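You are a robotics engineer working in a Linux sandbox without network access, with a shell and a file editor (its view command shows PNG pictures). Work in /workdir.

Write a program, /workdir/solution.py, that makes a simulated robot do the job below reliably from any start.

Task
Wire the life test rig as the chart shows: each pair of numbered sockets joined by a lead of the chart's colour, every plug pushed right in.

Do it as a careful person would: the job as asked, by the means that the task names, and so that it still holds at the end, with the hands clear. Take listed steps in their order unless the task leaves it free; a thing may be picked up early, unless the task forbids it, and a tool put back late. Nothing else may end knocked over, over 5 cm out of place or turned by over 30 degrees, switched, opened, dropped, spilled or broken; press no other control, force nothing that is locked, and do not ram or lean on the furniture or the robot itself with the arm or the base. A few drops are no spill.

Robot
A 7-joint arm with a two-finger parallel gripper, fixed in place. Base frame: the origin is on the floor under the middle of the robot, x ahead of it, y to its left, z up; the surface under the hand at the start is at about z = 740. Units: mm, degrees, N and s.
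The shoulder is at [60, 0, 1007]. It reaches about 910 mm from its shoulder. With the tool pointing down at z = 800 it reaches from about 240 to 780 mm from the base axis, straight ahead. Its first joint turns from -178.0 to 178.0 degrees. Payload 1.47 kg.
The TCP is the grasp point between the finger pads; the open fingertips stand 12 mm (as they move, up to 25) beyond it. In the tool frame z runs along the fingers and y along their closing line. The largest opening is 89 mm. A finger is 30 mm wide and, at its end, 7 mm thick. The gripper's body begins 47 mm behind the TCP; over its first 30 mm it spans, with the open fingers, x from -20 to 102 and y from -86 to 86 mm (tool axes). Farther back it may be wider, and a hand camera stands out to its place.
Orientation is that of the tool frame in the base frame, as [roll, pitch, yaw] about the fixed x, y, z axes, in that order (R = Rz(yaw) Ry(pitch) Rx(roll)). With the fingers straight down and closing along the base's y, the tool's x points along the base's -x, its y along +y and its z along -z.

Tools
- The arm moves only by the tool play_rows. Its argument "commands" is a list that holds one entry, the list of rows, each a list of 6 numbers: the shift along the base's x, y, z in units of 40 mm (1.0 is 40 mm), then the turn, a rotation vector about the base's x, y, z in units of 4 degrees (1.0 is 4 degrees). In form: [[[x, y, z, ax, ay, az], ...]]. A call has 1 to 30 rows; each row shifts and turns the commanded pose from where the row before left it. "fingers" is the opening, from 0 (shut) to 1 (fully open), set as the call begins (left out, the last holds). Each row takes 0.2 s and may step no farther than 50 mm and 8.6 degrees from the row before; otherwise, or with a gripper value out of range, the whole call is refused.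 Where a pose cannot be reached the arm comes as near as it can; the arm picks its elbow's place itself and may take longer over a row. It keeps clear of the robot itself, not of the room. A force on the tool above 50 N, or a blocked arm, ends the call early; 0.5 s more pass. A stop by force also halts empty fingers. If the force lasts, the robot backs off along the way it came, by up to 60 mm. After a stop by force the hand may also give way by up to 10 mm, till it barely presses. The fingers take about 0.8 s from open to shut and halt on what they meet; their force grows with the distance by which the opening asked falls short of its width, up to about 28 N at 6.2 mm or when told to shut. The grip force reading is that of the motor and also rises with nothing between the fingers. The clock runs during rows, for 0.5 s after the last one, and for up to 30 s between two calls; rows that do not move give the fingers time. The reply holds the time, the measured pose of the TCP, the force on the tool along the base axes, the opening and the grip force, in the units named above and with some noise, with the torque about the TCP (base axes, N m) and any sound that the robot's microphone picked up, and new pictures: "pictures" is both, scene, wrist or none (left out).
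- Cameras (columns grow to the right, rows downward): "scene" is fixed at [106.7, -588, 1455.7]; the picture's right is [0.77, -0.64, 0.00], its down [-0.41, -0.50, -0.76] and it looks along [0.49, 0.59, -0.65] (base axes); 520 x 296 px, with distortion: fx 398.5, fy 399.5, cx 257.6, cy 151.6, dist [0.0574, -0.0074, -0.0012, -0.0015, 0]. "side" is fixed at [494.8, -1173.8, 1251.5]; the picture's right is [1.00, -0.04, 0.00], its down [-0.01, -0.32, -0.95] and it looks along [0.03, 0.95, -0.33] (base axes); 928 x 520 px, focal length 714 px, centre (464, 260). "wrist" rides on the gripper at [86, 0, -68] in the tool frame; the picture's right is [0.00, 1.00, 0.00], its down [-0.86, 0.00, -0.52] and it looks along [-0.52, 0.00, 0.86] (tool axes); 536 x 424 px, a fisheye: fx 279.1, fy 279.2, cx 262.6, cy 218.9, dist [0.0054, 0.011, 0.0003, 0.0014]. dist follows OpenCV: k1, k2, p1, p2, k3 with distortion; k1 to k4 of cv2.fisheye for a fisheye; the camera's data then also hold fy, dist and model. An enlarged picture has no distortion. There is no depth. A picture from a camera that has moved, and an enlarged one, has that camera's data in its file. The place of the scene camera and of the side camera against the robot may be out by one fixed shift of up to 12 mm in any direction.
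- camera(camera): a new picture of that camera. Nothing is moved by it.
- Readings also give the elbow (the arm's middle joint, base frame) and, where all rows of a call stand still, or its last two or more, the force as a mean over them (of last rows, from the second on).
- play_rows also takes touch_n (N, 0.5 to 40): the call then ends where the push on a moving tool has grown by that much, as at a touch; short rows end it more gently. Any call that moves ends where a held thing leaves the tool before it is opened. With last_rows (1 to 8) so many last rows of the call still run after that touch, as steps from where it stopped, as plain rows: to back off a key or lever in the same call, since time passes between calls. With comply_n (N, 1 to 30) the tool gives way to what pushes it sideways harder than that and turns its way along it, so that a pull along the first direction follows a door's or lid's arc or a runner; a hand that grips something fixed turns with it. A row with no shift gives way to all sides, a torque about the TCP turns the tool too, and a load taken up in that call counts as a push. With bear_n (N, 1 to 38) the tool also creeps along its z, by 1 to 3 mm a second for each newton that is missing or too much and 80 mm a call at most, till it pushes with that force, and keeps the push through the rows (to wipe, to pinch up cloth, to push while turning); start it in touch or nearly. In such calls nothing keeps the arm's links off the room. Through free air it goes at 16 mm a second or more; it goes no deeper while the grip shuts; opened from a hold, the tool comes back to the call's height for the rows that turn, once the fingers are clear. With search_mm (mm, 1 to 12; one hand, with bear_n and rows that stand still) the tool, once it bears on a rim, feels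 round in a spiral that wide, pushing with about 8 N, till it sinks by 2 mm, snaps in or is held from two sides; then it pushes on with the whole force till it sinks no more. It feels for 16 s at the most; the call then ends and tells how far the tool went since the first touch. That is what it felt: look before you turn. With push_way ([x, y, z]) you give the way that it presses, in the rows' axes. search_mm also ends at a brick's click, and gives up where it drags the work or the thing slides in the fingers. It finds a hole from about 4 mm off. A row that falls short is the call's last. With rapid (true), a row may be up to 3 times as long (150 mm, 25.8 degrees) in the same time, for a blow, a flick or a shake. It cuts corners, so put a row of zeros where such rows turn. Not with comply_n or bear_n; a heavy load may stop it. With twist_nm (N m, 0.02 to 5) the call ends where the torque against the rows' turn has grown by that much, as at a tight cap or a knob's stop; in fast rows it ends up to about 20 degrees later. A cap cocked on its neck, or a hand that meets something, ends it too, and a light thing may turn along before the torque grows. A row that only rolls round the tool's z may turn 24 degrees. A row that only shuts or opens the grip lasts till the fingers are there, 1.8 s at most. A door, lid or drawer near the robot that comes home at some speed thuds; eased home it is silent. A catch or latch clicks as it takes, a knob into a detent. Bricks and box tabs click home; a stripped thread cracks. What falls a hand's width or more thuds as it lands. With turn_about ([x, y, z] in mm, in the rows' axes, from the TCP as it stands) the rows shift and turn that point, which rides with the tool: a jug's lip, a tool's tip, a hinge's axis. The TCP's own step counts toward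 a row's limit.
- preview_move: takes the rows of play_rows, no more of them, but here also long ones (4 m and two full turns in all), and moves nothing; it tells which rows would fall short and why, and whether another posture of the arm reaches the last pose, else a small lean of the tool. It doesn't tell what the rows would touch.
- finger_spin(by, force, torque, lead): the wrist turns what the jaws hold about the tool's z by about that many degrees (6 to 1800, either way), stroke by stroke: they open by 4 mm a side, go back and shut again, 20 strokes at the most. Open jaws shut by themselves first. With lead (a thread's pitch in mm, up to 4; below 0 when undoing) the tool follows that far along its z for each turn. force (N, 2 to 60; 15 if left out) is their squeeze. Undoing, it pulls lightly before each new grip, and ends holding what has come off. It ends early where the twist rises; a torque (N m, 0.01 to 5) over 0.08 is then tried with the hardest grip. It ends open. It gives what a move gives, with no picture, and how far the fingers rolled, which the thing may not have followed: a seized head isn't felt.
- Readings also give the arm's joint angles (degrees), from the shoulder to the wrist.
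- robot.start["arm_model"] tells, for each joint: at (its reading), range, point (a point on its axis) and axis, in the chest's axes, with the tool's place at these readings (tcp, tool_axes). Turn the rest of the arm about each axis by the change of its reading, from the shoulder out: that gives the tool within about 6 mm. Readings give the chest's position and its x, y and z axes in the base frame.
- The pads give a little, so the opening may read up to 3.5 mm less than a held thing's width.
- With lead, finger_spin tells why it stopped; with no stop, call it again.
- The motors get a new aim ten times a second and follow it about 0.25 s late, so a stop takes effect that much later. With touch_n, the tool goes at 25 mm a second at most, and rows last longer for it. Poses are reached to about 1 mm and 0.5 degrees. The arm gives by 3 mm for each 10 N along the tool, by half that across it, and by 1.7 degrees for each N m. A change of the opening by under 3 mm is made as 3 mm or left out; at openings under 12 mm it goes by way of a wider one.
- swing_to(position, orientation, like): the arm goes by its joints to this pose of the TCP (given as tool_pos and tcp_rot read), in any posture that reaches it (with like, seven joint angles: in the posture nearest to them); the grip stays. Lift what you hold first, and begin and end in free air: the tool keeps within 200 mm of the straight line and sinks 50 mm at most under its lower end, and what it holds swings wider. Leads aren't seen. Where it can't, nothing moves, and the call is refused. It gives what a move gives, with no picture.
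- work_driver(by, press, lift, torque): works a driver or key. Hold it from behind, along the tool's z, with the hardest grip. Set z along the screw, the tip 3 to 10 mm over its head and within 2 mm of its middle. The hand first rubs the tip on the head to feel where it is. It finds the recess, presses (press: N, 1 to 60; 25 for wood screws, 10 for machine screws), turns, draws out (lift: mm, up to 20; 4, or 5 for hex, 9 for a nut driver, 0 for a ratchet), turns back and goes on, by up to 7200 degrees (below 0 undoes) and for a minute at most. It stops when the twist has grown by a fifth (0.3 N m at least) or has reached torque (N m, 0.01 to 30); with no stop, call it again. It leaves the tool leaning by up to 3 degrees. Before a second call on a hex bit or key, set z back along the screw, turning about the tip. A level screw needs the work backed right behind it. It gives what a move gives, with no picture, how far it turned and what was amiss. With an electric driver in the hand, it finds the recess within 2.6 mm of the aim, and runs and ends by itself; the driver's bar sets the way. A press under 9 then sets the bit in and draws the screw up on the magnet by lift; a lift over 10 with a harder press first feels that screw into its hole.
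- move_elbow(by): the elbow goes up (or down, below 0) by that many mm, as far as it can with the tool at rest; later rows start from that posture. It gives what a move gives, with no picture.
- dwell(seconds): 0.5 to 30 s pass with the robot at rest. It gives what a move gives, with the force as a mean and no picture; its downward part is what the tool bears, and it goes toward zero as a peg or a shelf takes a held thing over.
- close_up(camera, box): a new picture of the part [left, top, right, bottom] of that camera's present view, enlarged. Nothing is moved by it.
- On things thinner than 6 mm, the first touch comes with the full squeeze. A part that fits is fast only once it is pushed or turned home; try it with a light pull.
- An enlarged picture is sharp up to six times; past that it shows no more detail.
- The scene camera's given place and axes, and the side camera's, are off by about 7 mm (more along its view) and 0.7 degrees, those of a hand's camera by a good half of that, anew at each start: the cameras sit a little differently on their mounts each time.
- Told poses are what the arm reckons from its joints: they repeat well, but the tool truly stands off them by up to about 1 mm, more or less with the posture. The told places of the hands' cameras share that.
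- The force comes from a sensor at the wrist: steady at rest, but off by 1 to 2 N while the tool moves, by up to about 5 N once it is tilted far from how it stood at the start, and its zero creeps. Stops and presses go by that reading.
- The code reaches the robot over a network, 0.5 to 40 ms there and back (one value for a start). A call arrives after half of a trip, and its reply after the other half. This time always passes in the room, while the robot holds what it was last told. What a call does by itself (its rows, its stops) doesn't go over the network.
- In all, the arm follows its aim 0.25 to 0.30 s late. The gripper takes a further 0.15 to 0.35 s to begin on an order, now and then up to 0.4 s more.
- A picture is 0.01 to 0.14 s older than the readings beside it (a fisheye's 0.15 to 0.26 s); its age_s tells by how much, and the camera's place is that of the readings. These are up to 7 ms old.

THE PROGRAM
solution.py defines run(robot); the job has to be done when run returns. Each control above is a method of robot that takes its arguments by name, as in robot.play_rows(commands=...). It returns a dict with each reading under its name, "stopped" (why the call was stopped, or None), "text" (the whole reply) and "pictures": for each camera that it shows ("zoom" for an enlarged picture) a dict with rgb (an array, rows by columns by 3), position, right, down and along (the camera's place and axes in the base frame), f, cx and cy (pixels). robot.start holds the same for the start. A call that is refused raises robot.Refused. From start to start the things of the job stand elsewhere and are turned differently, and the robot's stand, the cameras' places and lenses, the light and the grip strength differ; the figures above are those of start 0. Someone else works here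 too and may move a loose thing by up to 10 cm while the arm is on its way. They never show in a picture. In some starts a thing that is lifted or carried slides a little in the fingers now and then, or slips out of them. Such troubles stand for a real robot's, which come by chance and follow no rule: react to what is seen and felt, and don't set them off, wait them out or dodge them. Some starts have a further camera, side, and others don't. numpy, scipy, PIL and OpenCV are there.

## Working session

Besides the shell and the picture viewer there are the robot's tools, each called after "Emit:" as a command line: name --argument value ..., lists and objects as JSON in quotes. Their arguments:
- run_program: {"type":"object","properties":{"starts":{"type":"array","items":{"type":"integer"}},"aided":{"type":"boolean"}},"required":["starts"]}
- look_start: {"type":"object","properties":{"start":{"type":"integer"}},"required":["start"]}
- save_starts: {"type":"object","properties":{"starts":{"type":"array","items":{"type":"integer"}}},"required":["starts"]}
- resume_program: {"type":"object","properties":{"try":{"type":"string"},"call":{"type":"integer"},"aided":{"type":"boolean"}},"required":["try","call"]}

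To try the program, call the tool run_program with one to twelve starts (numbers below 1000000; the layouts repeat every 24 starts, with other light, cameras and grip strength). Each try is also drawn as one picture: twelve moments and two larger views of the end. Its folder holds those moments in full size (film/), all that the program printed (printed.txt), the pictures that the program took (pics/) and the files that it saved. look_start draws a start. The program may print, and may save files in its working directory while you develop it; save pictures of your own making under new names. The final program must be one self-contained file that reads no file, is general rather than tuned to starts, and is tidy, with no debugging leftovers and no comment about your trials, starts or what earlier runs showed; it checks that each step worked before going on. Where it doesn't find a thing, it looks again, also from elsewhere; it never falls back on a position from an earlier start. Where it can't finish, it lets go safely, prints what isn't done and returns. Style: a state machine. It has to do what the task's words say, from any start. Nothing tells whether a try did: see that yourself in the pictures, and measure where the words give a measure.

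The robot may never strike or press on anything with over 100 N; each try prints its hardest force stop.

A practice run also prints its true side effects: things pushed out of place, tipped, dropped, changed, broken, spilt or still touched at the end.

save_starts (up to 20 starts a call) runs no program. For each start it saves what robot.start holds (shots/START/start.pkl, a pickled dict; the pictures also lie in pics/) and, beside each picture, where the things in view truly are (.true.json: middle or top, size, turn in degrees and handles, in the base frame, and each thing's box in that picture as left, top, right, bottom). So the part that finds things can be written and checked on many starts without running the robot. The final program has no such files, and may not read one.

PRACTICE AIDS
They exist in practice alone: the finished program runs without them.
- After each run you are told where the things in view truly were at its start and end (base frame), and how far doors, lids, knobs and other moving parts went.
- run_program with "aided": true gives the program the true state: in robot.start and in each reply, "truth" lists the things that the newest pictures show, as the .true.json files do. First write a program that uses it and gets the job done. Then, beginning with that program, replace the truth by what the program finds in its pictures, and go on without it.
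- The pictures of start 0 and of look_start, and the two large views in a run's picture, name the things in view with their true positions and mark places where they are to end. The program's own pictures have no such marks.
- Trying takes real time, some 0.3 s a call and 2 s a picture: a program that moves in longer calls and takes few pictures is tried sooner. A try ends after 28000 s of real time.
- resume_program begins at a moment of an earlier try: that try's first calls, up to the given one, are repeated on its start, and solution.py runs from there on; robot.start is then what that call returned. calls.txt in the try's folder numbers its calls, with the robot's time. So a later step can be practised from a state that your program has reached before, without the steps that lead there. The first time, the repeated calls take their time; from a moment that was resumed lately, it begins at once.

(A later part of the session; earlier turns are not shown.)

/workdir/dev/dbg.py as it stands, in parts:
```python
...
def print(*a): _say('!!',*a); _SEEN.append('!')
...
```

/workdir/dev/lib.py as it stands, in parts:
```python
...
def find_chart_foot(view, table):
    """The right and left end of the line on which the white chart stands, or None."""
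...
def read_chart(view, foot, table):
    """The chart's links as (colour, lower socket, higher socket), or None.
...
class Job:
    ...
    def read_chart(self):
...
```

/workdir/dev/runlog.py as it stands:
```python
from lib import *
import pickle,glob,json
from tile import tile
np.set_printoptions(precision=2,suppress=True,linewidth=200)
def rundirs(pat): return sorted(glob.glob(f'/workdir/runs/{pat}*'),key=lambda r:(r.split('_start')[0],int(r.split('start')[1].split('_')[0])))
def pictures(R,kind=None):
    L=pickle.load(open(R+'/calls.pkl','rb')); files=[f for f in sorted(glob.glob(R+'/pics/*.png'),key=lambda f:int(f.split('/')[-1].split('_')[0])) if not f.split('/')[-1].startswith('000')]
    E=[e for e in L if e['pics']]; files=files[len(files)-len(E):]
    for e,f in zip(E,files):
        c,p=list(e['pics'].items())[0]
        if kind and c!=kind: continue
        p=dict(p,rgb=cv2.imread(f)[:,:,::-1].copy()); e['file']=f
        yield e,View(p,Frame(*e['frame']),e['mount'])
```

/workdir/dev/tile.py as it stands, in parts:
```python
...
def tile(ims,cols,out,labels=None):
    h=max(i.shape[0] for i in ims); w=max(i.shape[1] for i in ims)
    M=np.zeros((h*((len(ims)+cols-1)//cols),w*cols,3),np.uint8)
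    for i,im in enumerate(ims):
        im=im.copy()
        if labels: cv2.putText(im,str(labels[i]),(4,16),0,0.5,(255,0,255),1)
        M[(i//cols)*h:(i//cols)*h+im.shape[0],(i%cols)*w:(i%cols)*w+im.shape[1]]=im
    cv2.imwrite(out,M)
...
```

Emit:
run_program --starts '[5022,5023,5025,5028,5029,5030,5031,5032,5033,5034,5035,5036]'

```text
start 5022: the program ran to its end; ended at 999 s after 497 calls; force stops 0; side effects: none; picture: runs/029_start5022/film.png
truly, at the start (base frame, mm): red test lead middle [595.0, 416.0, 743.0]; red plug middle [572.0, 317.0, 746.0], turned -180.0 degrees; red plug middle [618.0, 317.0, 746.0], turned -180.0 degrees; red test lead middle [700.0, -136.0, 743.0]; red plug middle [671.0, -40.0, 746.0], turned 5.0 degrees; red plug middle [717.0, -37.0, 746.0], turned 5.0 degrees; red test lead middle [558.0, -240.0, 743.0]; red plug middle [563.0, -139.0, 746.0], turned -16.0 degrees; red plug middle [607.0, -151.0, 746.0], turned -16.0 degrees; yellow test lead middle [664.0, 432.0, 743.0]; yellow plug middle [678.0, 330.0, 746.0], turned -159.0 degrees; yellow plug middle [721.0, 347.0, 746.0], turned -159.0 degrees; yellow test lead middle [587.0, -77.0, 743.0]; yellow plug middle [583.0, 25.0, 746.0], turned -11.0 degrees; yellow plug middle [629.0, 16.0, 746.0], turned -11.0 degrees; yellow test lead middle [708.0, -302.0, 743.0]
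truly, at the end (base frame, mm): red test lead middle [387.0, 63.0, 751.0]; red plug middle [445.0, 114.0, 762.0], turned -91.0 degrees; red plug middle [445.0, -12.0, 762.0], turned -91.0 degrees; red test lead middle [359.0, 239.0, 749.0]; red plug middle [448.0, 324.0, 762.0], turned -90.0 degrees; red plug middle [447.0, 156.0, 762.0], turned -91.0 degrees; red test lead middle [350.0, -117.0, 750.0]; red plug middle [444.0, -54.0, 762.0], turned -91.0 degrees; red plug middle [443.0, -180.0, 762.0], turned -91.0 degrees; yellow test lead middle [346.0, -179.0, 749.0]; yellow plug middle [443.0, -222.0, 762.0], turned -91.0 degrees; yellow plug middle [443.0, -138.0, 762.0], turned -91.0 degrees; yellow test lead middle [351.0, -35.0, 749.0]; yellow plug middle [446.0, 30.0, 762.0], turned -90.0 degrees; yellow plug middle [444.0, -96.0, 762.0], turned -91.0 degrees; yellow test lead middle [352.0, 137.0, 748.0]
home 16 {'push_home': 1} real 1640 s

start 5023: the program ran to its end; ended at 1056 s after 530 calls; force stops 0; side effects: none; picture: runs/029_start5023/film.png
truly, at the start (base frame, mm): red test lead middle [606.0, 364.0, 743.0]; red plug middle [585.0, 267.0, 746.0], turned 174.0 degrees; red plug middle [631.0, 263.0, 746.0], turned 175.0 degrees; red test lead middle [601.0, -190.0, 743.0]; red plug middle [564.0, -92.0, 746.0], turned -1.0 degrees; red plug middle [610.0, -93.0, 746.0], turned -1.0 degrees; red test lead middle [578.0, -350.0, 743.0]; red plug middle [588.0, -249.0, 746.0], turned -19.0 degrees; red plug middle [632.0, -263.0, 746.0], turned -18.0 degrees; yellow test lead middle [550.0, 445.0, 743.0]; yellow plug middle [560.0, 343.0, 746.0], turned -161.0 degrees; yellow plug middle [604.0, 358.0, 747.0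], turned -161.0 degrees; yellow test lead middle [610.0, -112.0, 743.0]; yellow plug middle [589.0, -13.0, 746.0], turned -1.0 degrees; yellow plug middle [635.0, -13.0, 746.0], turned -1.0 degrees; yellow test lead middle [747.0, -316.0, 743.0]
truly, at the end (base frame, mm): red test lead middle [364.0, 162.0, 751.0]; red plug middle [441.0, 246.0, 762.0], turned -88.0 degrees; red plug middle [444.0, 78.0, 762.0], turned -89.0 degrees; red test lead middle [354.0, -202.0, 750.0]; red plug middle [447.0, -132.0, 762.0], turned -89.0 degrees; red plug middle [448.0, -258.0, 762.0], turned -89.0 degrees; red test lead middle [351.0, -29.0, 750.0]; red plug middle [444.0, 36.0, 762.0], turned -89.0 degrees; red plug middle [446.0, -90.0, 762.0], turned -89.0 degrees; yellow test lead middle [350.0, 53.0, 749.0]; yellow plug middle [445.0, -6.0, 762.0], turned -89.0 degrees; yellow plug middle [443.0, 120.0, 762.0], turned -89.0 degrees; yellow test lead middle [352.0, -113.0, 750.0]; yellow plug middle [444.0, -48.0, 762.0], turned -89.0 degrees; yellow plug middle [448.0, -174.0, 762.0], turned -89.0 degrees; yellow test lead middle [352.0, -258.0, 749.0]
home 16 {'push_home': 2, 'inspect_plug': 1} real 1738 s

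start 5025: the program ran to its end; ended at 1393 s after 748 calls; force stops 0; side effects: none; picture: runs/029_start5025/film.png
truly, at the start (base frame, mm): red test lead middle [624.0, 382.0, 743.0]; red plug middle [612.0, 281.0, 746.0], turned -174.0 degrees; red plug middle [658.0, 286.0, 746.0], turned -174.0 degrees; red test lead middle [714.0, -181.0, 743.0]; red plug middle [690.0, -81.0, 746.0], turned 0.0 degrees; red plug middle [736.0, -81.0, 746.0], turned 0.0 degrees; red test lead middle [568.0, -351.0, 743.0]; red plug middle [586.0, -251.0, 746.0], turned -24.0 degrees; red plug middle [628.0, -269.0, 746.0], turned -24.0 degrees; yellow test lead middle [697.0, 341.0, 743.0]; yellow plug middle [720.0, 241.0, 746.0], turned -154.0 degrees; yellow plug middle [761.0, 261.0, 746.0], turned -154.0 degrees; yellow test lead middle [591.0, -179.0, 743.0]; yellow plug middle [575.0, -78.0, 746.0], turned -4.0 degrees; yellow plug middle [621.0, -82.0, 746.0], turned -4.0 degrees; yellow test lead middle [743.0, -405.0, 743.0]
truly, at the end (base frame, mm): red test lead middle [409.0, 165.0, 751.0]; red plug middle [490.0, 231.0, 762.0], turned -95.0 degrees; red plug middle [475.0, 64.0, 762.0], turned -95.0 degrees; red test lead middle [370.0, -32.0, 749.0]; red plug middle [471.0, 22.0, 762.0], turned -95.0 degrees; red plug middle [458.0, -103.0, 762.0], turned -96.0 degrees; red test lead middle [356.0, -199.0, 750.0]; red plug middle [455.0, -145.0, 762.0], turned -95.0 degrees; red plug middle [443.0, -270.0, 762.0], turned -96.0 degrees; yellow test lead middle [347.0, -262.0, 749.0]; yellow plug middle [439.0, -312.0, 762.0], turned -95.0 degrees; yellow plug middle [447.0, -229.0, 762.0], turned -95.0 degrees; yellow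 test lead middle [363.0, -116.0, 749.0]; yellow plug middle [463.0, -61.0, 762.0], turned -95.0 degrees; yellow plug middle [451.0, -187.0, 762.0], turned -95.0 degrees; yellow test lead middle [379.0, 51.0, 749.0]
home 16 {'push_home': 2, 'recover': 8} real 2006 s

start 5028: the program ran to its end; ended at 969 s after 483 calls; force stops 0; side effects: none; picture: runs/029_start5028/film.png
truly, at the start (base frame, mm): red test lead middle [618.0, 439.0, 744.0]; red plug middle [562.0, 354.0, 746.0], turned 159.0 degrees; red plug middle [605.0, 338.0, 746.0], turned 160.0 degrees; red test lead middle [705.0, -126.0, 744.0]; red plug middle [692.0, -20.0, 746.0], turned -2.0 degrees; red plug middle [738.0, -35.0, 746.0], turned -2.0 degrees; red test lead middle [628.0, -253.0, 743.0]; red plug middle [595.0, -157.0, 746.0], turned 6.0 degrees; red plug middle [641.0, -152.0, 746.0], turned 6.0 degrees; yellow test lead middle [647.0, 462.0, 743.0]; yellow plug middle [644.0, 359.0, 747.0], turned -169.0 degrees; yellow plug middle [689.0, 368.0, 746.0], turned -169.0 degrees; yellow test lead middle [678.0, -136.0, 744.0]; yellow plug middle [613.0, -61.0, 746.0], turned 26.0 degrees; yellow plug middle [650.0, -36.0, 747.0], turned 27.0 degrees; yellow test lead middle [747.0, -298.0, 743.0]
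truly, at the end (base frame, mm): red test lead middle [375.0, 213.0, 751.0]; red plug middle [438.0, 293.0, 762.0], turned -85.0 degrees; red plug middle [453.0, 125.0, 762.0], turned -85.0 degrees; red test lead middle [368.0, 12.0, 750.0]; red plug middle [457.0, 83.0, 762.0], turned -85.0 degrees; red plug middle [467.0, -42.0, 762.0], turned -85.0 degrees; red test lead middle [383.0, -155.0, 748.0]; red plug middle [471.0, -84.0, 762.0], turned -85.0 degrees; red plug middle [482.0, -210.0, 762.0], turned -85.0 degrees; yellow test lead middle [361.0, 93.0, 749.0]; yellow plug middle [461.0, 42.0, 762.0], turned -85.0 degrees; yellow plug middle [449.0, 167.0, 762.0], turned -85.0 degrees; yellow test lead middle [376.0, -72.0, 750.0]; yellow plug middle [464.0, 0.0, 762.0], turned -85.0 degrees; yellow plug middle [474.0, -126.0, 762.0], turned -85.0 degrees; yellow test lead middle [446.0, -193.0, 748.0]
home 16 {} real 1606 s

start 5029: the program ran to its end; ended at 991 s after 480 calls; force stops 0; side effects: none; picture: runs/029_start5029/film.png
truly, at the start (base frame, mm): red test lead middle [597.0, 453.0, 743.0]; red plug middle [603.0, 352.0, 746.0], turned -164.0 degrees; red plug middle [648.0, 364.0, 746.0], turned -164.0 degrees; red test lead middle [722.0, -78.0, 743.0]; red plug middle [714.0, 25.0, 746.0], turned -11.0 degrees; red plug middle [759.0, 16.0, 746.0], turned -11.0 degrees; red test lead middle [653.0, -281.0, 743.0]; red plug middle [629.0, -182.0, 746.0], turned 1.0 degrees; red plug middle [675.0, -182.0, 746.0], turned 1.0 degrees; yellow test lead middle [741.0, 417.0, 743.0]; yellow plug middle [698.0, 323.0, 746.0], turned 169.0 degrees; yellow plug middle [744.0, 314.0, 746.0], turned 169.0 degrees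; yellow test lead middle [650.0, -134.0, 743.0]; yellow plug middle [645.0, -44.0, 746.0], turned -2.0 degrees; yellow plug middle [691.0, -46.0, 746.0], turned -2.0 degrees; yellow test lead middle [738.0, -315.0, 743.0]
truly, at the end (base frame, mm): red test lead middle [411.0, 209.0, 748.0]; red plug middle [491.0, 286.0, 762.0], turned -91.0 degrees; red plug middle [488.0, 118.0, 762.0], turned -91.0 degrees; red test lead middle [392.0, 13.0, 749.0]; red plug middle [487.0, 76.0, 762.0], turned -91.0 degrees; red plug middle [484.0, -50.0, 762.0], turned -91.0 degrees; red test lead middle [389.0, -155.0, 750.0]; red plug middle [483.0, -92.0, 762.0], turned -91.0 degrees; red plug middle [482.0, -218.0, 762.0], turned -91.0 degrees; yellow test lead middle [386.0, -217.0, 748.0]; yellow plug middle [481.0, -260.0, 762.0], turned -91.0 degrees; yellow plug middle [483.0, -176.0, 762.0], turned -91.0 degrees; yellow test lead middle [394.0, -66.0, 750.0]; yellow plug middle [486.0, -8.0, 762.0], turned -91.0 degrees; yellow plug middle [483.0, -134.0, 762.0], turned -91.0 degrees; yellow test lead middle [435.0, 106.0, 751.0]
home 16 {} real 1609 s

start 5030: the program ran to its end; ended at 1031 s after 514 calls; force stops 0; side effects: none; picture: runs/029_start5030/film.png
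truly, at the start (base frame, mm): red test lead middle [108.0, 750.0, 744.0]; red plug middle [186.0, 683.0, 747.0], turned -118.0 degrees; red plug middle [206.0, 724.0, 746.0], turned -120.0 degrees; red test lead middle [611.0, 435.0, 743.0]; red plug middle [517.0, 477.0, 746.0], turned 53.0 degrees; red plug middle [545.0, 514.0, 746.0], turned 53.0 degrees; red test lead middle [705.0, 250.0, 743.0]; red plug middle [604.0, 263.0, 746.0], turned 70.0 degrees; red plug middle [620.0, 306.0, 746.0], turned 70.0 degrees; yellow test lead middle [162.0, 705.0, 743.0]; yellow plug middle [218.0, 619.0, 746.0], turned -133.0 degrees; yellow plug middle [250.0, 652.0, 746.0], turned -134.0 degrees; yellow test lead middle [517.0, 390.0, 743.0]; yellow plug middle [421.0, 424.0, 746.0], turned 58.0 degrees; yellow plug middle [445.0, 463.0, 746.0], turned 58.0 degrees; yellow test lead middle [769.0, 301.0, 743.0]
truly, at the end (base frame, mm): red test lead middle [142.0, 429.0, 749.0]; red plug middle [139.0, 539.0, 762.0], turned -45.0 degrees; red plug middle [258.0, 421.0, 762.0], turned -44.0 degrees; red test lead middle [268.0, 282.0, 748.0]; red plug middle [289.0, 392.0, 762.0], turned -44.0 degrees; red plug middle [379.0, 304.0, 762.0], turned -44.0 degrees; red test lead middle [390.0, 163.0, 749.0]; red plug middle [409.0, 275.0, 762.0], turned -44.0 degrees; red plug middle [499.0, 187.0, 762.0], turned -45.0 degrees; yellow test lead middle [205.0, 365.0, 755.0]; yellow plug middle [229.0, 451.0, 762.0], turned -44.0 degrees; yellow plug middle [319.0, 363.0, 762.0], turned -44.0 degrees; yellow test lead middle [431.0, 118.0, 749.0]; yellow plug middle [469.0, 216.0, 762.0], turned -44.0 degrees; yellow plug middle [529.0, 157.0, 762.0], turned -45.0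 degrees; yellow test lead middle [354.0, 258.0, 751.0]
home 16 {'push_home': 2} real 1705 s

start 5031: the program ran to its end; ended at 988 s after 480 calls; force stops 0; side effects: none; picture: runs/029_start5031/film.png
truly, at the start (base frame, mm): red test lead middle [642.0, 330.0, 743.0]; red plug middle [613.0, 233.0, 746.0], turned 176.0 degrees; red plug middle [659.0, 230.0, 746.0], turned 176.0 degrees; red test lead middle [777.0, -69.0, 743.0]; red plug middle [744.0, 29.0, 746.0], turned 7.0 degrees; red plug middle [791.0, 32.0, 746.0], turned 4.0 degrees; red test lead middle [655.0, -296.0, 743.0]; red plug middle [661.0, -195.0, 746.0], turned -16.0 degrees; red plug middle [705.0, -207.0, 746.0], turned -16.0 degrees; yellow test lead middle [698.0, 473.0, 743.0]; yellow plug middle [699.0, 370.0, 746.0], turned -166.0 degrees; yellow plug middle [744.0, 382.0, 746.0], turned -166.0 degrees; yellow test lead middle [744.0, -91.0, 744.0]; yellow plug middle [674.0, -27.0, 746.0], turned 30.0 degrees; yellow plug middle [705.0, 10.0, 746.0], turned 28.0 degrees; yellow test lead middle [706.0, -169.0, 743.0]
truly, at the end (base frame, mm): red test lead middle [427.0, 211.0, 750.0]; red plug middle [492.0, 291.0, 762.0], turned -85.0 degrees; red plug middle [507.0, 124.0, 762.0], turned -85.0 degrees; red test lead middle [422.0, 12.0, 749.0]; red plug middle [510.0, 82.0, 762.0], turned -85.0 degrees; red plug middle [521.0, -44.0, 762.0], turned -85.0 degrees; red test lead middle [436.0, -157.0, 750.0]; red plug middle [524.0, -86.0, 762.0], turned -85.0 degrees; red plug middle [535.0, -211.0, 762.0], turned -85.0 degrees; yellow test lead middle [415.0, 90.0, 749.0]; yellow plug middle [514.0, 40.0, 762.0], turned -85.0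 degrees; yellow plug middle [502.0, 165.0, 762.0], turned -85.0 degrees; yellow test lead middle [440.0, -218.0, 748.0]; yellow plug middle [533.0, -169.0, 762.0], turned -85.0 degrees; yellow plug middle [539.0, -253.0, 762.0], turned -85.0 degrees; yellow test lead middle [434.0, -88.0, 749.0]
home 16 {} real 1670 s

start 5032: the program ran to its end; ended at 1034 s after 500 calls; force stops 0; side effects: none; picture: runs/029_start5032/film.png
truly, at the start (base frame, mm): red test lead middle [743.0, -261.0, 744.0]; red plug middle [644.0, -288.0, 746.0], turned 118.0 degrees; red plug middle [666.0, -328.0, 747.0], turned 118.0 degrees; red test lead middle [412.0, -600.0, 743.0]; red plug middle [493.0, -539.0, 746.0], turned -66.0 degrees; red plug middle [512.0, -581.0, 746.0], turned -66.0 degrees; red test lead middle [230.0, -727.0, 744.0]; red plug middle [241.0, -640.0, 746.0], turned -30.0 degrees; red plug middle [298.0, -635.0, 747.0], turned -32.0 degrees; yellow test lead middle [758.0, -299.0, 743.0]; yellow plug middle [685.0, -372.0, 746.0], turned 148.0 degrees; yellow plug middle [725.0, -395.0, 746.0], turned 148.0 degrees; yellow test lead middle [352.0, -522.0, 743.0]; yellow plug middle [433.0, -460.0, 746.0], turned -65.0 degrees; yellow plug middle [452.0, -502.0, 746.0], turned -65.0 degrees; yellow test lead middle [253.0, -734.0, 743.0]
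truly, at the end (base frame, mm): red test lead middle [447.0, -194.0, 750.0]; red plug middle [551.0, -200.0, 762.0], turned -140.0 degrees; red plug middle [421.0, -307.0, 762.0], turned -140.0 degrees; red test lead middle [281.0, -300.0, 748.0]; red plug middle [388.0, -333.0, 762.0], turned -140.0 degrees; red plug middle [292.0, -414.0, 762.0], turned -141.0 degrees; red test lead middle [151.0, -410.0, 749.0]; red plug middle [260.0, -441.0, 762.0], turned -140.0 degrees; red plug middle [162.0, -521.0, 762.0], turned -140.0 degrees; yellow test lead middle [342.0, -249.0, 751.0]; yellow plug middle [356.0, -360.0, 762.0], turned -141.0 degrees; yellow plug middle [453.0, -280.0, 762.0], turned -140.0 degrees; yellow test lead middle [102.0, -446.0, 749.0]; yellow plug middle [195.0, -495.0, 762.0], turned -140.0 degrees; yellow plug middle [130.0, -548.0, 762.0], turned -140.0 degrees; yellow test lead middle [251.0, -385.0, 751.0]
home 16 {'put_down': 1, 'recover': 1} real 1709 s

start 5033: the program ran to its end; ended at 1013 s after 508 calls; force stops 0; side effects: none; picture: runs/029_start5033/film.png
truly, at the start (base frame, mm): red test lead middle [748.0, -139.0, 743.0]; red plug middle [665.0, -199.0, 746.0], turned 139.0 degrees; red plug middle [700.0, -229.0, 746.0], turned 139.0 degrees; red test lead middle [374.0, -611.0, 743.0]; red plug middle [454.0, -547.0, 746.0], turned -65.0 degrees; red plug middle [474.0, -589.0, 746.0], turned -65.0 degrees; red test lead middle [209.0, -634.0, 743.0]; red plug middle [275.0, -556.0, 746.0], turned -53.0 degrees; red plug middle [303.0, -593.0, 746.0], turned -53.0 degrees; yellow test lead middle [811.0, -239.0, 743.0]; yellow plug middle [714.0, -270.0, 746.0], turned 121.0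 degrees; yellow plug middle [737.0, -310.0, 746.0], turned 121.0 degrees; yellow test lead middle [335.0, -555.0, 744.0]; yellow plug middle [395.0, -481.0, 746.0], turned -66.0 degrees; yellow plug middle [414.0, -523.0, 746.0], turned -66.0 degrees; yellow test lead middle [273.0, -749.0, 743.0]
truly, at the end (base frame, mm): red test lead middle [432.0, -144.0, 749.0]; red plug middle [542.0, -146.0, 762.0], turned -137.0 degrees; red plug middle [420.0, -261.0, 762.0], turned -136.0 degrees; red test lead middle [279.0, -265.0, 749.0]; red plug middle [389.0, -290.0, 762.0], turned -137.0 degrees; red plug middle [298.0, -377.0, 762.0], turned -137.0 degrees; red test lead middle [156.0, -381.0, 750.0]; red plug middle [267.0, -405.0, 762.0], turned -136.0 degrees; red plug middle [176.0, -492.0, 762.0], turned -137.0 degrees; yellow test lead middle [109.0, -423.0, 748.0]; yellow plug middle [145.0, -521.0, 762.0], turned -137.0 degrees; yellow plug middle [206.0, -463.0, 762.0], turned -137.0 degrees; yellow test lead middle [213.0, -338.0, 749.0]; yellow plug middle [328.0, -348.0, 762.0], turned -137.0 degrees; yellow plug middle [237.0, -434.0, 762.0], turned -137.0 degrees; yellow test lead middle [374.0, -231.0, 751.0]
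home 16 {'push_home': 1} real 1678 s

start 5034: the program ran to its end; ended at 1149 s after 571 calls; force stops 1, the hardest at 50 N; side effects: none; picture: runs/029_start5034/film.png
truly, at the start (base frame, mm): red test lead middle [617.0, 434.0, 743.0]; red plug middle [605.0, 333.0, 746.0], turned -174.0 degrees; red plug middle [651.0, 338.0, 746.0], turned -174.0 degrees; red test lead middle [709.0, -86.0, 743.0]; red plug middle [682.0, 12.0, 746.0], turned 2.0 degrees; red plug middle [728.0, 14.0, 746.0], turned 2.0 degrees; red test lead middle [562.0, -318.0, 743.0]; red plug middle [571.0, -217.0, 746.0], turned -18.0 degrees; red plug middle [615.0, -231.0, 746.0], turned -18.0 degrees; yellow test lead middle [718.0, 396.0, 743.0]; yellow plug middle [683.0, 300.0, 746.0], turned 173.0 degrees; yellow plug middle [728.0, 295.0, 746.0], turned 173.0 degrees; yellow test lead middle [606.0, -165.0, 743.0]; yellow plug middle [583.0, -66.0, 746.0], turned 0.0 degrees; yellow plug middle [629.0, -66.0, 746.0], turned 0.0 degrees; yellow test lead middle [704.0, -315.0, 743.0]
truly, at the end (base frame, mm): red test lead middle [398.0, 223.0, 751.0]; red plug middle [479.0, 290.0, 762.0], turned -95.0 degrees; red plug middle [465.0, 122.0, 762.0], turned -95.0 degrees; red test lead middle [362.0, 24.0, 749.0]; red plug middle [461.0, 80.0, 762.0], turned -94.0 degrees; red plug middle [451.0, -45.0, 762.0], turned -95.0 degrees; red test lead middle [348.0, -143.0, 750.0]; red plug middle [447.0, -87.0, 762.0], turned -95.0 degrees; red plug middle [436.0, -212.0, 762.0], turned -95.0 degrees; yellow test lead middle [341.0, -205.0, 748.0]; yellow plug middle [434.0, -254.0, 762.0], turned -95.0 degrees; yellow plug middle [441.0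, -171.0, 762.0], turned -95.0 degrees; yellow test lead middle [355.0, -60.0, 749.0]; yellow plug middle [454.0, -3.0, 762.0], turned -95.0 degrees; yellow plug middle [444.0, -129.0, 762.0], turned -95.0 degrees; yellow test lead middle [369.0, 108.0, 749.0]
home 16 {'put_down': 1, 'push_home': 2, 'inspect_plug': 1, 'recover': 2} real 1865 s

start 5035: the program ran to its end; ended at 990 s after 491 calls; force stops 0; side effects: none; picture: runs/029_start5035/film.png
truly, at the start (base frame, mm): red test lead middle [588.0, 467.0, 743.0]; red plug middle [573.0, 366.0, 746.0], turned -175.0 degrees; red plug middle [619.0, 370.0, 746.0], turned -175.0 degrees; red test lead middle [696.0, -173.0, 743.0]; red plug middle [667.0, -75.0, 747.0], turned 4.0 degrees; red plug middle [713.0, -72.0, 746.0], turned 3.0 degrees; red test lead middle [609.0, -259.0, 743.0]; red plug middle [598.0, -158.0, 746.0], turned -7.0 degrees; red plug middle [644.0, -163.0, 746.0], turned -7.0 degrees; yellow test lead middle [654.0, 413.0, 743.0]; yellow plug middle [664.0, 311.0, 746.0], turned -161.0 degrees; yellow plug middle [708.0, 326.0, 746.0], turned -161.0 degrees; yellow test lead middle [621.0, -118.0, 743.0]; yellow plug middle [582.0, -45.0, 746.0], turned 22.0 degrees; yellow plug middle [625.0, -28.0, 746.0], turned 22.0 degrees; yellow test lead middle [711.0, -270.0, 743.0]
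truly, at the end (base frame, mm): red test lead middle [367.0, 218.0, 749.0]; red plug middle [440.0, 299.0, 762.0], turned -87.0 degrees; red plug middle [448.0, 131.0, 762.0], turned -87.0 degrees; red test lead middle [360.0, 21.0, 750.0]; red plug middle [451.0, 89.0, 762.0], turned -87.0 degrees; red plug middle [457.0, -36.0, 762.0], turned -87.0 degrees; red test lead middle [368.0, -147.0, 750.0]; red plug middle [459.0, -78.0, 762.0], turned -87.0 degrees; red plug middle [465.0, -204.0, 762.0], turned -87.0 degrees; yellow test lead middle [369.0, -209.0, 749.0]; yellow plug middle [468.0, -246.0, 762.0], turned -87.0 degrees; yellow plug middle [464.0, -162.0, 762.0], turned -87.0 degrees; yellow test lead middle [366.0, 114.0, 750.0]; yellow plug middle [447.0, 173.0, 762.0], turned -87.0 degrees; yellow plug middle [453.0, 47.0, 762.0], turned -87.0 degrees; yellow test lead middle [364.0, -63.0, 750.0]
home 16 {} real 1631 s

start 5036: the program ran to its end; ended at 967 s after 486 calls; force stops 0; side effects: none; picture: runs/029_start5036/film.png
truly, at the start (base frame, mm): red test lead middle [558.0, 502.0, 743.0]; red plug middle [598.0, 408.0, 746.0], turned -142.0 degrees; red plug middle [634.0, 436.0, 746.0], turned -142.0 degrees; red test lead middle [710.0, -37.0, 743.0]; red plug middle [688.0, 63.0, 746.0], turned -1.0 degrees; red plug middle [734.0, 62.0, 746.0], turned -1.0 degrees; red test lead middle [658.0, -200.0, 743.0]; red plug middle [618.0, -106.0, 746.0], turned 10.0 degrees; red plug middle [664.0, -98.0, 746.0], turned 10.0 degrees; yellow test lead middle [706.0, 495.0, 743.0]; yellow plug middle [678.0, 396.0, 746.0], turned 177.0 degrees; yellow plug middle [724.0, 394.0, 746.0], turned 177.0 degrees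; yellow test lead middle [623.0, -54.0, 743.0]; yellow plug middle [594.0, 39.0, 746.0], turned -7.0 degrees; yellow plug middle [639.0, 33.0, 746.0], turned -7.0 degrees; yellow test lead middle [780.0, -217.0, 743.0]
truly, at the end (base frame, mm): red test lead middle [385.0, 279.0, 750.0]; red plug middle [458.0, 354.0, 762.0], turned -89.0 degrees; red plug middle [463.0, 186.0, 762.0], turned -88.0 degrees; red test lead middle [371.0, 78.0, 749.0]; red plug middle [463.0, 144.0, 762.0], turned -88.0 degrees; red plug middle [467.0, 18.0, 762.0], turned -89.0 degrees; red test lead middle [376.0, -90.0, 750.0]; red plug middle [468.0, -24.0, 762.0], turned -89.0 degrees; red plug middle [471.0, -150.0, 762.0], turned -89.0 degrees; yellow test lead middle [369.0, 160.0, 749.0]; yellow plug middle [464.0, 102.0, 762.0], turned -89.0 degrees; yellow plug middle [461.0, 228.0, 762.0], turned -88.0 degrees; yellow test lead middle [379.0, -18.0, 749.0]; yellow plug middle [466.0, 60.0, 762.0], turned -89.0 degrees; yellow plug middle [469.0, -66.0, 762.0], turned -89.0 degrees; yellow test lead middle [374.0, -150.0, 748.0]
home 16 {} real 1607 s
```

```bash
cd /workdir; grep -n '!!' runs/029_*/trace.txt | cut -c1-220; echo; grep -B6 -A8 '!!' runs/029_start5034/trace.txt | cut -c1-220; echo; grep -B6 -A3 '!!' runs/029_start5032/trace.txt | cut -c1-200; cat dev/pic.py; ls dev/*.py | tr '\n' ' '
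```

```text
runs/029_start5022/trace.txt:152:!! All leads are wired as the chart shows.
runs/029_start5023/trace.txt:159:!! All leads are wired as the chart shows.
runs/029_start5025/trace.txt:6:!! read_chart: the chart can't be read
runs/029_start5025/trace.txt:12:!! read_chart: the chart can't be read
runs/029_start5025/trace.txt:18:!! read_chart: the chart can't be read
runs/029_start5025/trace.txt:22:!! calibrate: the views of the sockets don't agree
runs/029_start5025/trace.txt:28:!! read_chart: the chart can't be read
runs/029_start5025/trace.txt:34:!! read_chart: the chart can't be read
runs/029_start5025/trace.txt:40:!! read_chart: the chart can't be read
runs/029_start5025/trace.txt:44:!! calibrate: the views of the sockets don't agree
runs/029_start5025/trace.txt:199:!! All leads are wired as the chart shows.
runs/029_start5028/trace.txt:152:!! All leads are wired as the chart shows.
runs/029_start5029/trace.txt:152:!! All leads are wired as the chart shows.
runs/029_start5030/trace.txt:155:!! All leads are wired as the chart shows.
runs/029_start5031/trace.txt:151:!! All leads are wired as the chart shows.
runs/029_start5032/trace.txt:112:!! bring_plug: stopped in row 7: the held thing left the tool; the commanded pose is now the measured one
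runs/029_start5032/trace.txt:163:!! All leads are wired as the chart shows.
runs/029_start5033/trace.txt:154:!! All leads are wired as the chart shows.
runs/029_start5034/trace.txt:16:!! push_home: stopped in row 2: the force on the tool passed its limit at 50 N (the readings are from after the stop); the commanded pose is now the measured one
runs/029_start5034/trace.txt:146:!! insert: the pin doesn't find socket 4
runs/029_start5034/trace.txt:172:!! All leads are wired as the chart shows.
runs/029_start5035/trace.txt:153:!! All leads are wired as the chart shows.
runs/029_start5036/trace.txt:152:!! All leads are wired as the chart shows.

#43-46 t=99 carry_lead 
#47-48 t=104 bring_plug 
   #51 in row 4: it sank and bears again, or is held from two sides;  | None [5.6, -1.0, 0.7] [0.3, -0.2, 0.0]
#49-60 t=122 insert 16 at [-6.7 -0.2 -1.5 -0.8  0.5 -0.5] Fmax -30 J [ 10 -45 -48]
   #73 in row 2: the force on the tool passed its limit at 50 N (the  | snap  [-0.6, 0.0, 0.5]
#61-73 t=136 push_home 16 at [-0.2 -0.5  2.9 -0.5  0.1 -0.4] Fmax -29
!! push_home: stopped in row 2: the force on the tool passed its limit at 50 N (the readings are from after the stop); the commanded pose is now the measured one
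#74-75 t=140 recover 
#76-81 t=149 survey gaps 16:0.5
#82-85 t=156 inspect_plug gaps 16:0.0
#86-92 t=166 survey gaps 16:1.0
#93-92 t=166 choose_link ('yellow', 14, 16) plug [195.8 267.3] h=-92 d=1.3 clut=0 top=False roll=0.0
#93-96 t=171 find_second_plug ('yellow', 14, 16) plug [-82.2 -93.6] h=66 d=1.0 clut=0 top=True roll=0.0
#97-100 t=177 look_closely ('yellow', 14, 16) plug [-82.1 -94.5] h=66 d=1.4 clut=0 top=False roll=0.0
#101-103 t=182 grasp w=13.2 z=25.7 J [ 53 -62 -60]
--
#466-468 t=937 grasp w=13.2 z=26.2 J [ 30 -16 102]
#469-472 t=964 carry_lead 
#473-474 t=969 bring_plug 
   #477 in row 4: it sank and bears again, or is held from two sides;  | None [5.9, 0.6, 3.4] [-1.1, -0.2, 0.4]
   #480 in row 4: it sank and bears again, or is held from two sides;  | None [5.1, -0.2, 2.3] [-1.2, 0.5, 0.8]
#475-481 t=984 insert 4 at [-36.6   0.4  -0.8  -0.2  -0.1  -0.1] Fmax -1 J [ 52 -17  34]
!! insert: the pin doesn't find socket 4
#482-481 t=984 recover 
#482-484 t=991 put_down 
#485-491 t=1004 survey gaps 2:0.5 3:0.5 5:0.5 6:0.0 7:0.5 8:0.0 9:0.5 10:0.5 11:0.5 12:0.5 13:0.5 14:0.5 15:1.5 16:0.5
#492-498 t=1014 choose_link ('blue', 1, 4) plug [-117.8  404.7] h=127 d=1.6 clut=0 top=False roll=0.0
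#499-502 t=1022 look_closely ('blue', 1, 4) plug [-116.7  403.6] h=126 d=1.5 clut=0 top=False roll=0.0
#503-505 t=1028 grasp w=12.8 z=25.6 J [ 53   3 -65]
#506-510 t=1058 carry_lead 
#511-512 t=1063 bring_plug 
--
   #560  | snap  [-19.4, 0.7, -0.1]
#550-561 t=1133 insert 1 at [-0.7 -1.   0.1  1.8 -1.   0.1] Fmax -22 J [ 54 -10  48]
#562-562 t=1134 withdraw 
#563-569 t=1146 survey gaps 1:0.0 2:0.0 3:0.5 4:0.0 5:0.5 6:0.0 7:0.5 8:0.5 9:1.0 10:0.5 11:0.5 12:1.0 13:0.5 14:0.5 15:1.5 16:0.5
#570-569 t=1146 choose_link 
#570-571 t=1149 park 
!! All leads are wired as the chart shows.

#344-344 t=722 withdraw 
#345-347 t=727 find_second_plug ('yellow', 6, 9) plug [-117.5  211.6] h=72 d=1.2 clut=63 top=True roll=0.0
#348-350 t=733 look_closely ('yellow', 6, 9) plug [-117.5  210.6] h=70 d=1.3 clut=84 top=False roll=0.0
#351-353 t=739 grasp w=12.8 z=29.4 J [ -5 -12 -42]
   #354 in row 7: the held thing left the tool; the commanded pose is  | None  [-0.4, 0.0, -0.3]
#354-354 t=741 bring_plug 
!! bring_plug: stopped in row 7: the held thing left the tool; the commanded pose is now the measured one
#355-354 t=741 recover 
#355-357 t=747 put_down 
#358-364 t=758 survey gaps 3:0.0 7:0.0 8:1.0 9:0.0 10:0.0 11:0.5 12:0.5 13:0.0 14:0.5 15:0.5 16:0.5
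--
   #489  | snap  [-8.7, 10.6, -2.2]
#481-490 t=1018 insert 1 at [-3.  -0.8  0.1  1.  -1.3 -0.2] Fmax -17 J [ -4 -11  31]
#491-491 t=1019 withdraw 
#492-498 t=1030 survey gaps 1:1.0 2:1.0 3:0.0 4:1.5 5:0.0 6:0.0 7:0.5 8:2.0 9:0.5 10:0.0 11:0.5 12:0.0 13:0.5 14:0.5 15:0.5 16:0.5
#499-498 t=1030 choose_link 
#499-500 t=1034 park 
!! All leads are wired as the chart shows.
from runlog import *
import sys
# pic.py scale cols run:call ...
ims=[];lab=[]
for a in sys.argv[3:]:
    r,*ns=a.split(':'); R=rundirs(r)[0]; P={e['n']:(e,v) for e,v in pictures(R)}
    for n in ns:
        k=min((k for k in P if k>=int(n)),default=max(P)); im=P[k][1].rgb[:,:,::-1]
        ims.append(cv2.resize(im,None,fx=float(sys.argv[1]),fy=float(sys.argv[1]),interpolation=cv2.INTER_CUBIC)); lab.append(f'{r[-7:]} #{k} {P[k][0]["state"]}')
tile(ims,int(sys.argv[2]),'t.png',lab)
dev/ba.py dev/base.py dev/cam.py dev/chain.py dev/clean_v6.py dev/coarse.py dev/coarse2.py dev/d1.py dev/d10.py dev/d11.py dev/d12.py dev/d13.py dev/d2.py dev/d20.py dev/d21.py dev/d22.py dev/d23.py dev/d24.py dev/d25.py dev/d26.py dev/d3.py dev/d4.py dev/d5.py dev/d6.py dev/d7.py dev/d8.py dev/d9.py dev/dbg.py dev/e1.py dev/e40.py dev/ed5.py dev/h1.py dev/h2.py dev/h3.py dev/h4.py dev/lib.py dev/mkres.py dev/mkzoom.py dev/mont.py dev/pic.py dev/rect.py dev/res.py dev/runlog.py dev/show.py dev/t_cal.py dev/t_cal2.py dev/t_cal3.py dev/t_cal4.py dev/t_drop.py dev/t_guess.py dev/t_guess2.py dev/t_ins.py dev/t_push.py dev/t_setup.py dev/t_survey.py dev/tile.py dev/two.py dev/zm.py 
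```

```bash
cd /workdir/dev; cat runlog.py tile.py; head -8 ../runs/029_start5025/trace.txt; python3 pic.py 0.8 3 029_start5025:21:23:25:27:29 029_start5022:21
```

```text
from lib import *
import pickle,glob,json
from tile import tile
np.set_printoptions(precision=2,suppress=True,linewidth=200)
def rundirs(pat): return sorted(glob.glob(f'/workdir/runs/{pat}*'),key=lambda r:(r.split('_start')[0],int(r.split('start')[1].split('_')[0])))
def pictures(R,kind=None):
    L=pickle.load(open(R+'/calls.pkl','rb')); files=[f for f in sorted(glob.glob(R+'/pics/*.png'),key=lambda f:int(f.split('/')[-1].split('_')[0])) if not f.split('/')[-1].startswith('000')]
    E=[e for e in L if e['pics']]; files=files[len(files)-len(E):]
    for e,f in zip(E,files):
        c,p=list(e['pics'].items())[0]
        if kind and c!=kind: continue
        p=dict(p,rgb=cv2.imread(f)[:,:,::-1].copy()); e['file']=f
        yield e,View(p,Frame(*e['frame']),e['mount'])
import sys, cv2, numpy as np
def tile(ims,cols,out,labels=None):
    h=max(i.shape[0] for i in ims); w=max(i.shape[1] for i in ims)
    M=np.zeros((h*((len(ims)+cols-1)//cols),w*cols,3),np.uint8)
    for i,im in enumerate(ims):
        im=im.copy()
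        if labels: cv2.putText(im,str(labels[i]),(4,16),0,0.5,(255,0,255),1)
        M[(i//cols)*h:(i//cols)*h+im.shape[0],(i%cols)*w:(i%cols)*w+im.shape[1]]=im
    cv2.imwrite(out,M)
if __name__=='__main__':
    cols=int(sys.argv[1]); sc=float(sys.argv[2]); fs=sys.argv[3:]
    tile([cv2.resize(cv2.imread(f),None,fx=sc,fy=sc,interpolation=cv2.INTER_AREA if sc<1 else cv2.INTER_CUBIC) for f in fs],cols,'/workdir/dev/t.png',[f.split('/')[-1] for f in fs])
#1-0 t=0 find_rig 
#1-4 t=3 find_sockets 
#5-16 t=24 calibrate 
#17-19 t=32 touch_table [475.5   1.  740.1] -5.30 [-1.7  1.5  4.9 -0.2 -0.2  0. ]
#20-29 t=42 read_chart 
!! read_chart: the chart can't be read
#30-31 t=45 recover 
#32-35 t=53 find_sockets 
```

View /workdir/dev/t.png

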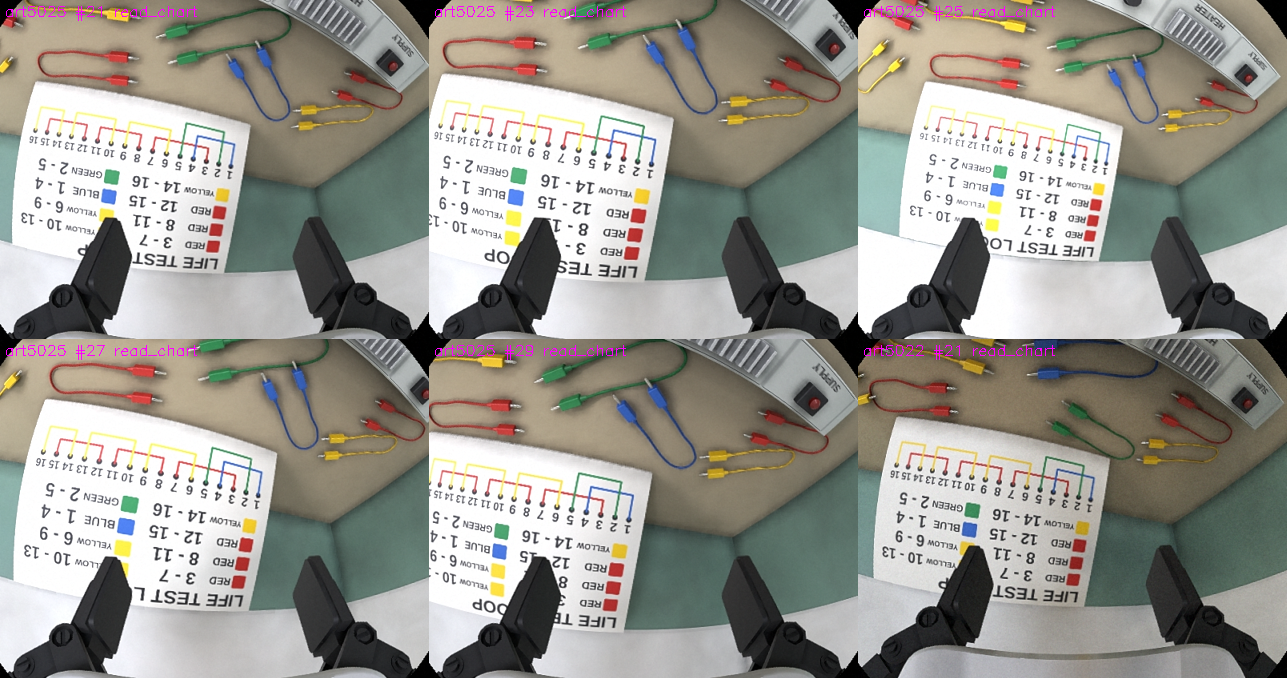

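```bash
cd /workdir/dev; cat > d30.py <<'EOF'
from runlog import *
import sys,lib
# chart diagnostics
def diag(view,table):
    foot=find_chart_foot(view,table)
    if foot is None: return 'nofoot',None
    got={}
    o=lib.find_dot_row; o2=lib.colour_shares
    def f(g): r=o(g); got['dots']=r; got['g']=g; return r
    def f2(d,p): r=o2(d,p); got['d']=d; got['s']=r; return r
    lib.find_dot_row=f; lib.colour_shares=f2
    L=lib.read_chart(view,foot,table); lib.find_dot_row=o; lib.colour_shares=o2
    if got['dots'] is None: return 'nodots',got
    return ('ok' if L and set(L)==TRUE else 'WRONG' if L else 'nolinks'),got
TRUE={('red',3,7),('red',8,11),('red',12,15),('yellow',14,16),('yellow',10,13),('yellow',6,9),('blue',1,4),('green',2,5)}
if __name__=='__main__':
    ims=[]
    for R in rundirs(sys.argv[1]):
        out=[]
        for e,v in pictures(R):
            if e['state']=='survey': break
            if e['state']!='read_chart': continue
            s,g=diag(v,e['job']['table']); out.append(s)
            if g and 'd' in g and len(ims)<8:
                ink=np.dstack(list(g['s'].values())).max(2)
                ims+= [cv2.resize(np.hstack([g['d'][:,:,::-1],np.repeat((np.clip(ink/0.5,0,1)*255).astype(np.uint8)[...,None],3,2)]),None,fx=1.5,fy=1.5)]
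        print(R[-14:],out)
    tile(ims[:5],1,'t.png')
EOF
python3 d30.py 029_start5025
```

```text
/029_start5025 ['ok', 'nofoot', 'nofoot', 'nodots', 'nodots', 'nofoot', 'nofoot', 'nodots', 'nodots', 'nofoot', 'nodots', 'nofoot', 'nofoot', 'nofoot', 'nofoot', 'nofoot', 'nodots', 'nodots', 'ok', 'nofoot', 'nodots', 'nodots', 'ok', 'nodots', 'nodots', 'nodots', 'nofoot', 'nofoot', 'ok', 'nofoot', 'nofoot', 'ok', 'ok']
```

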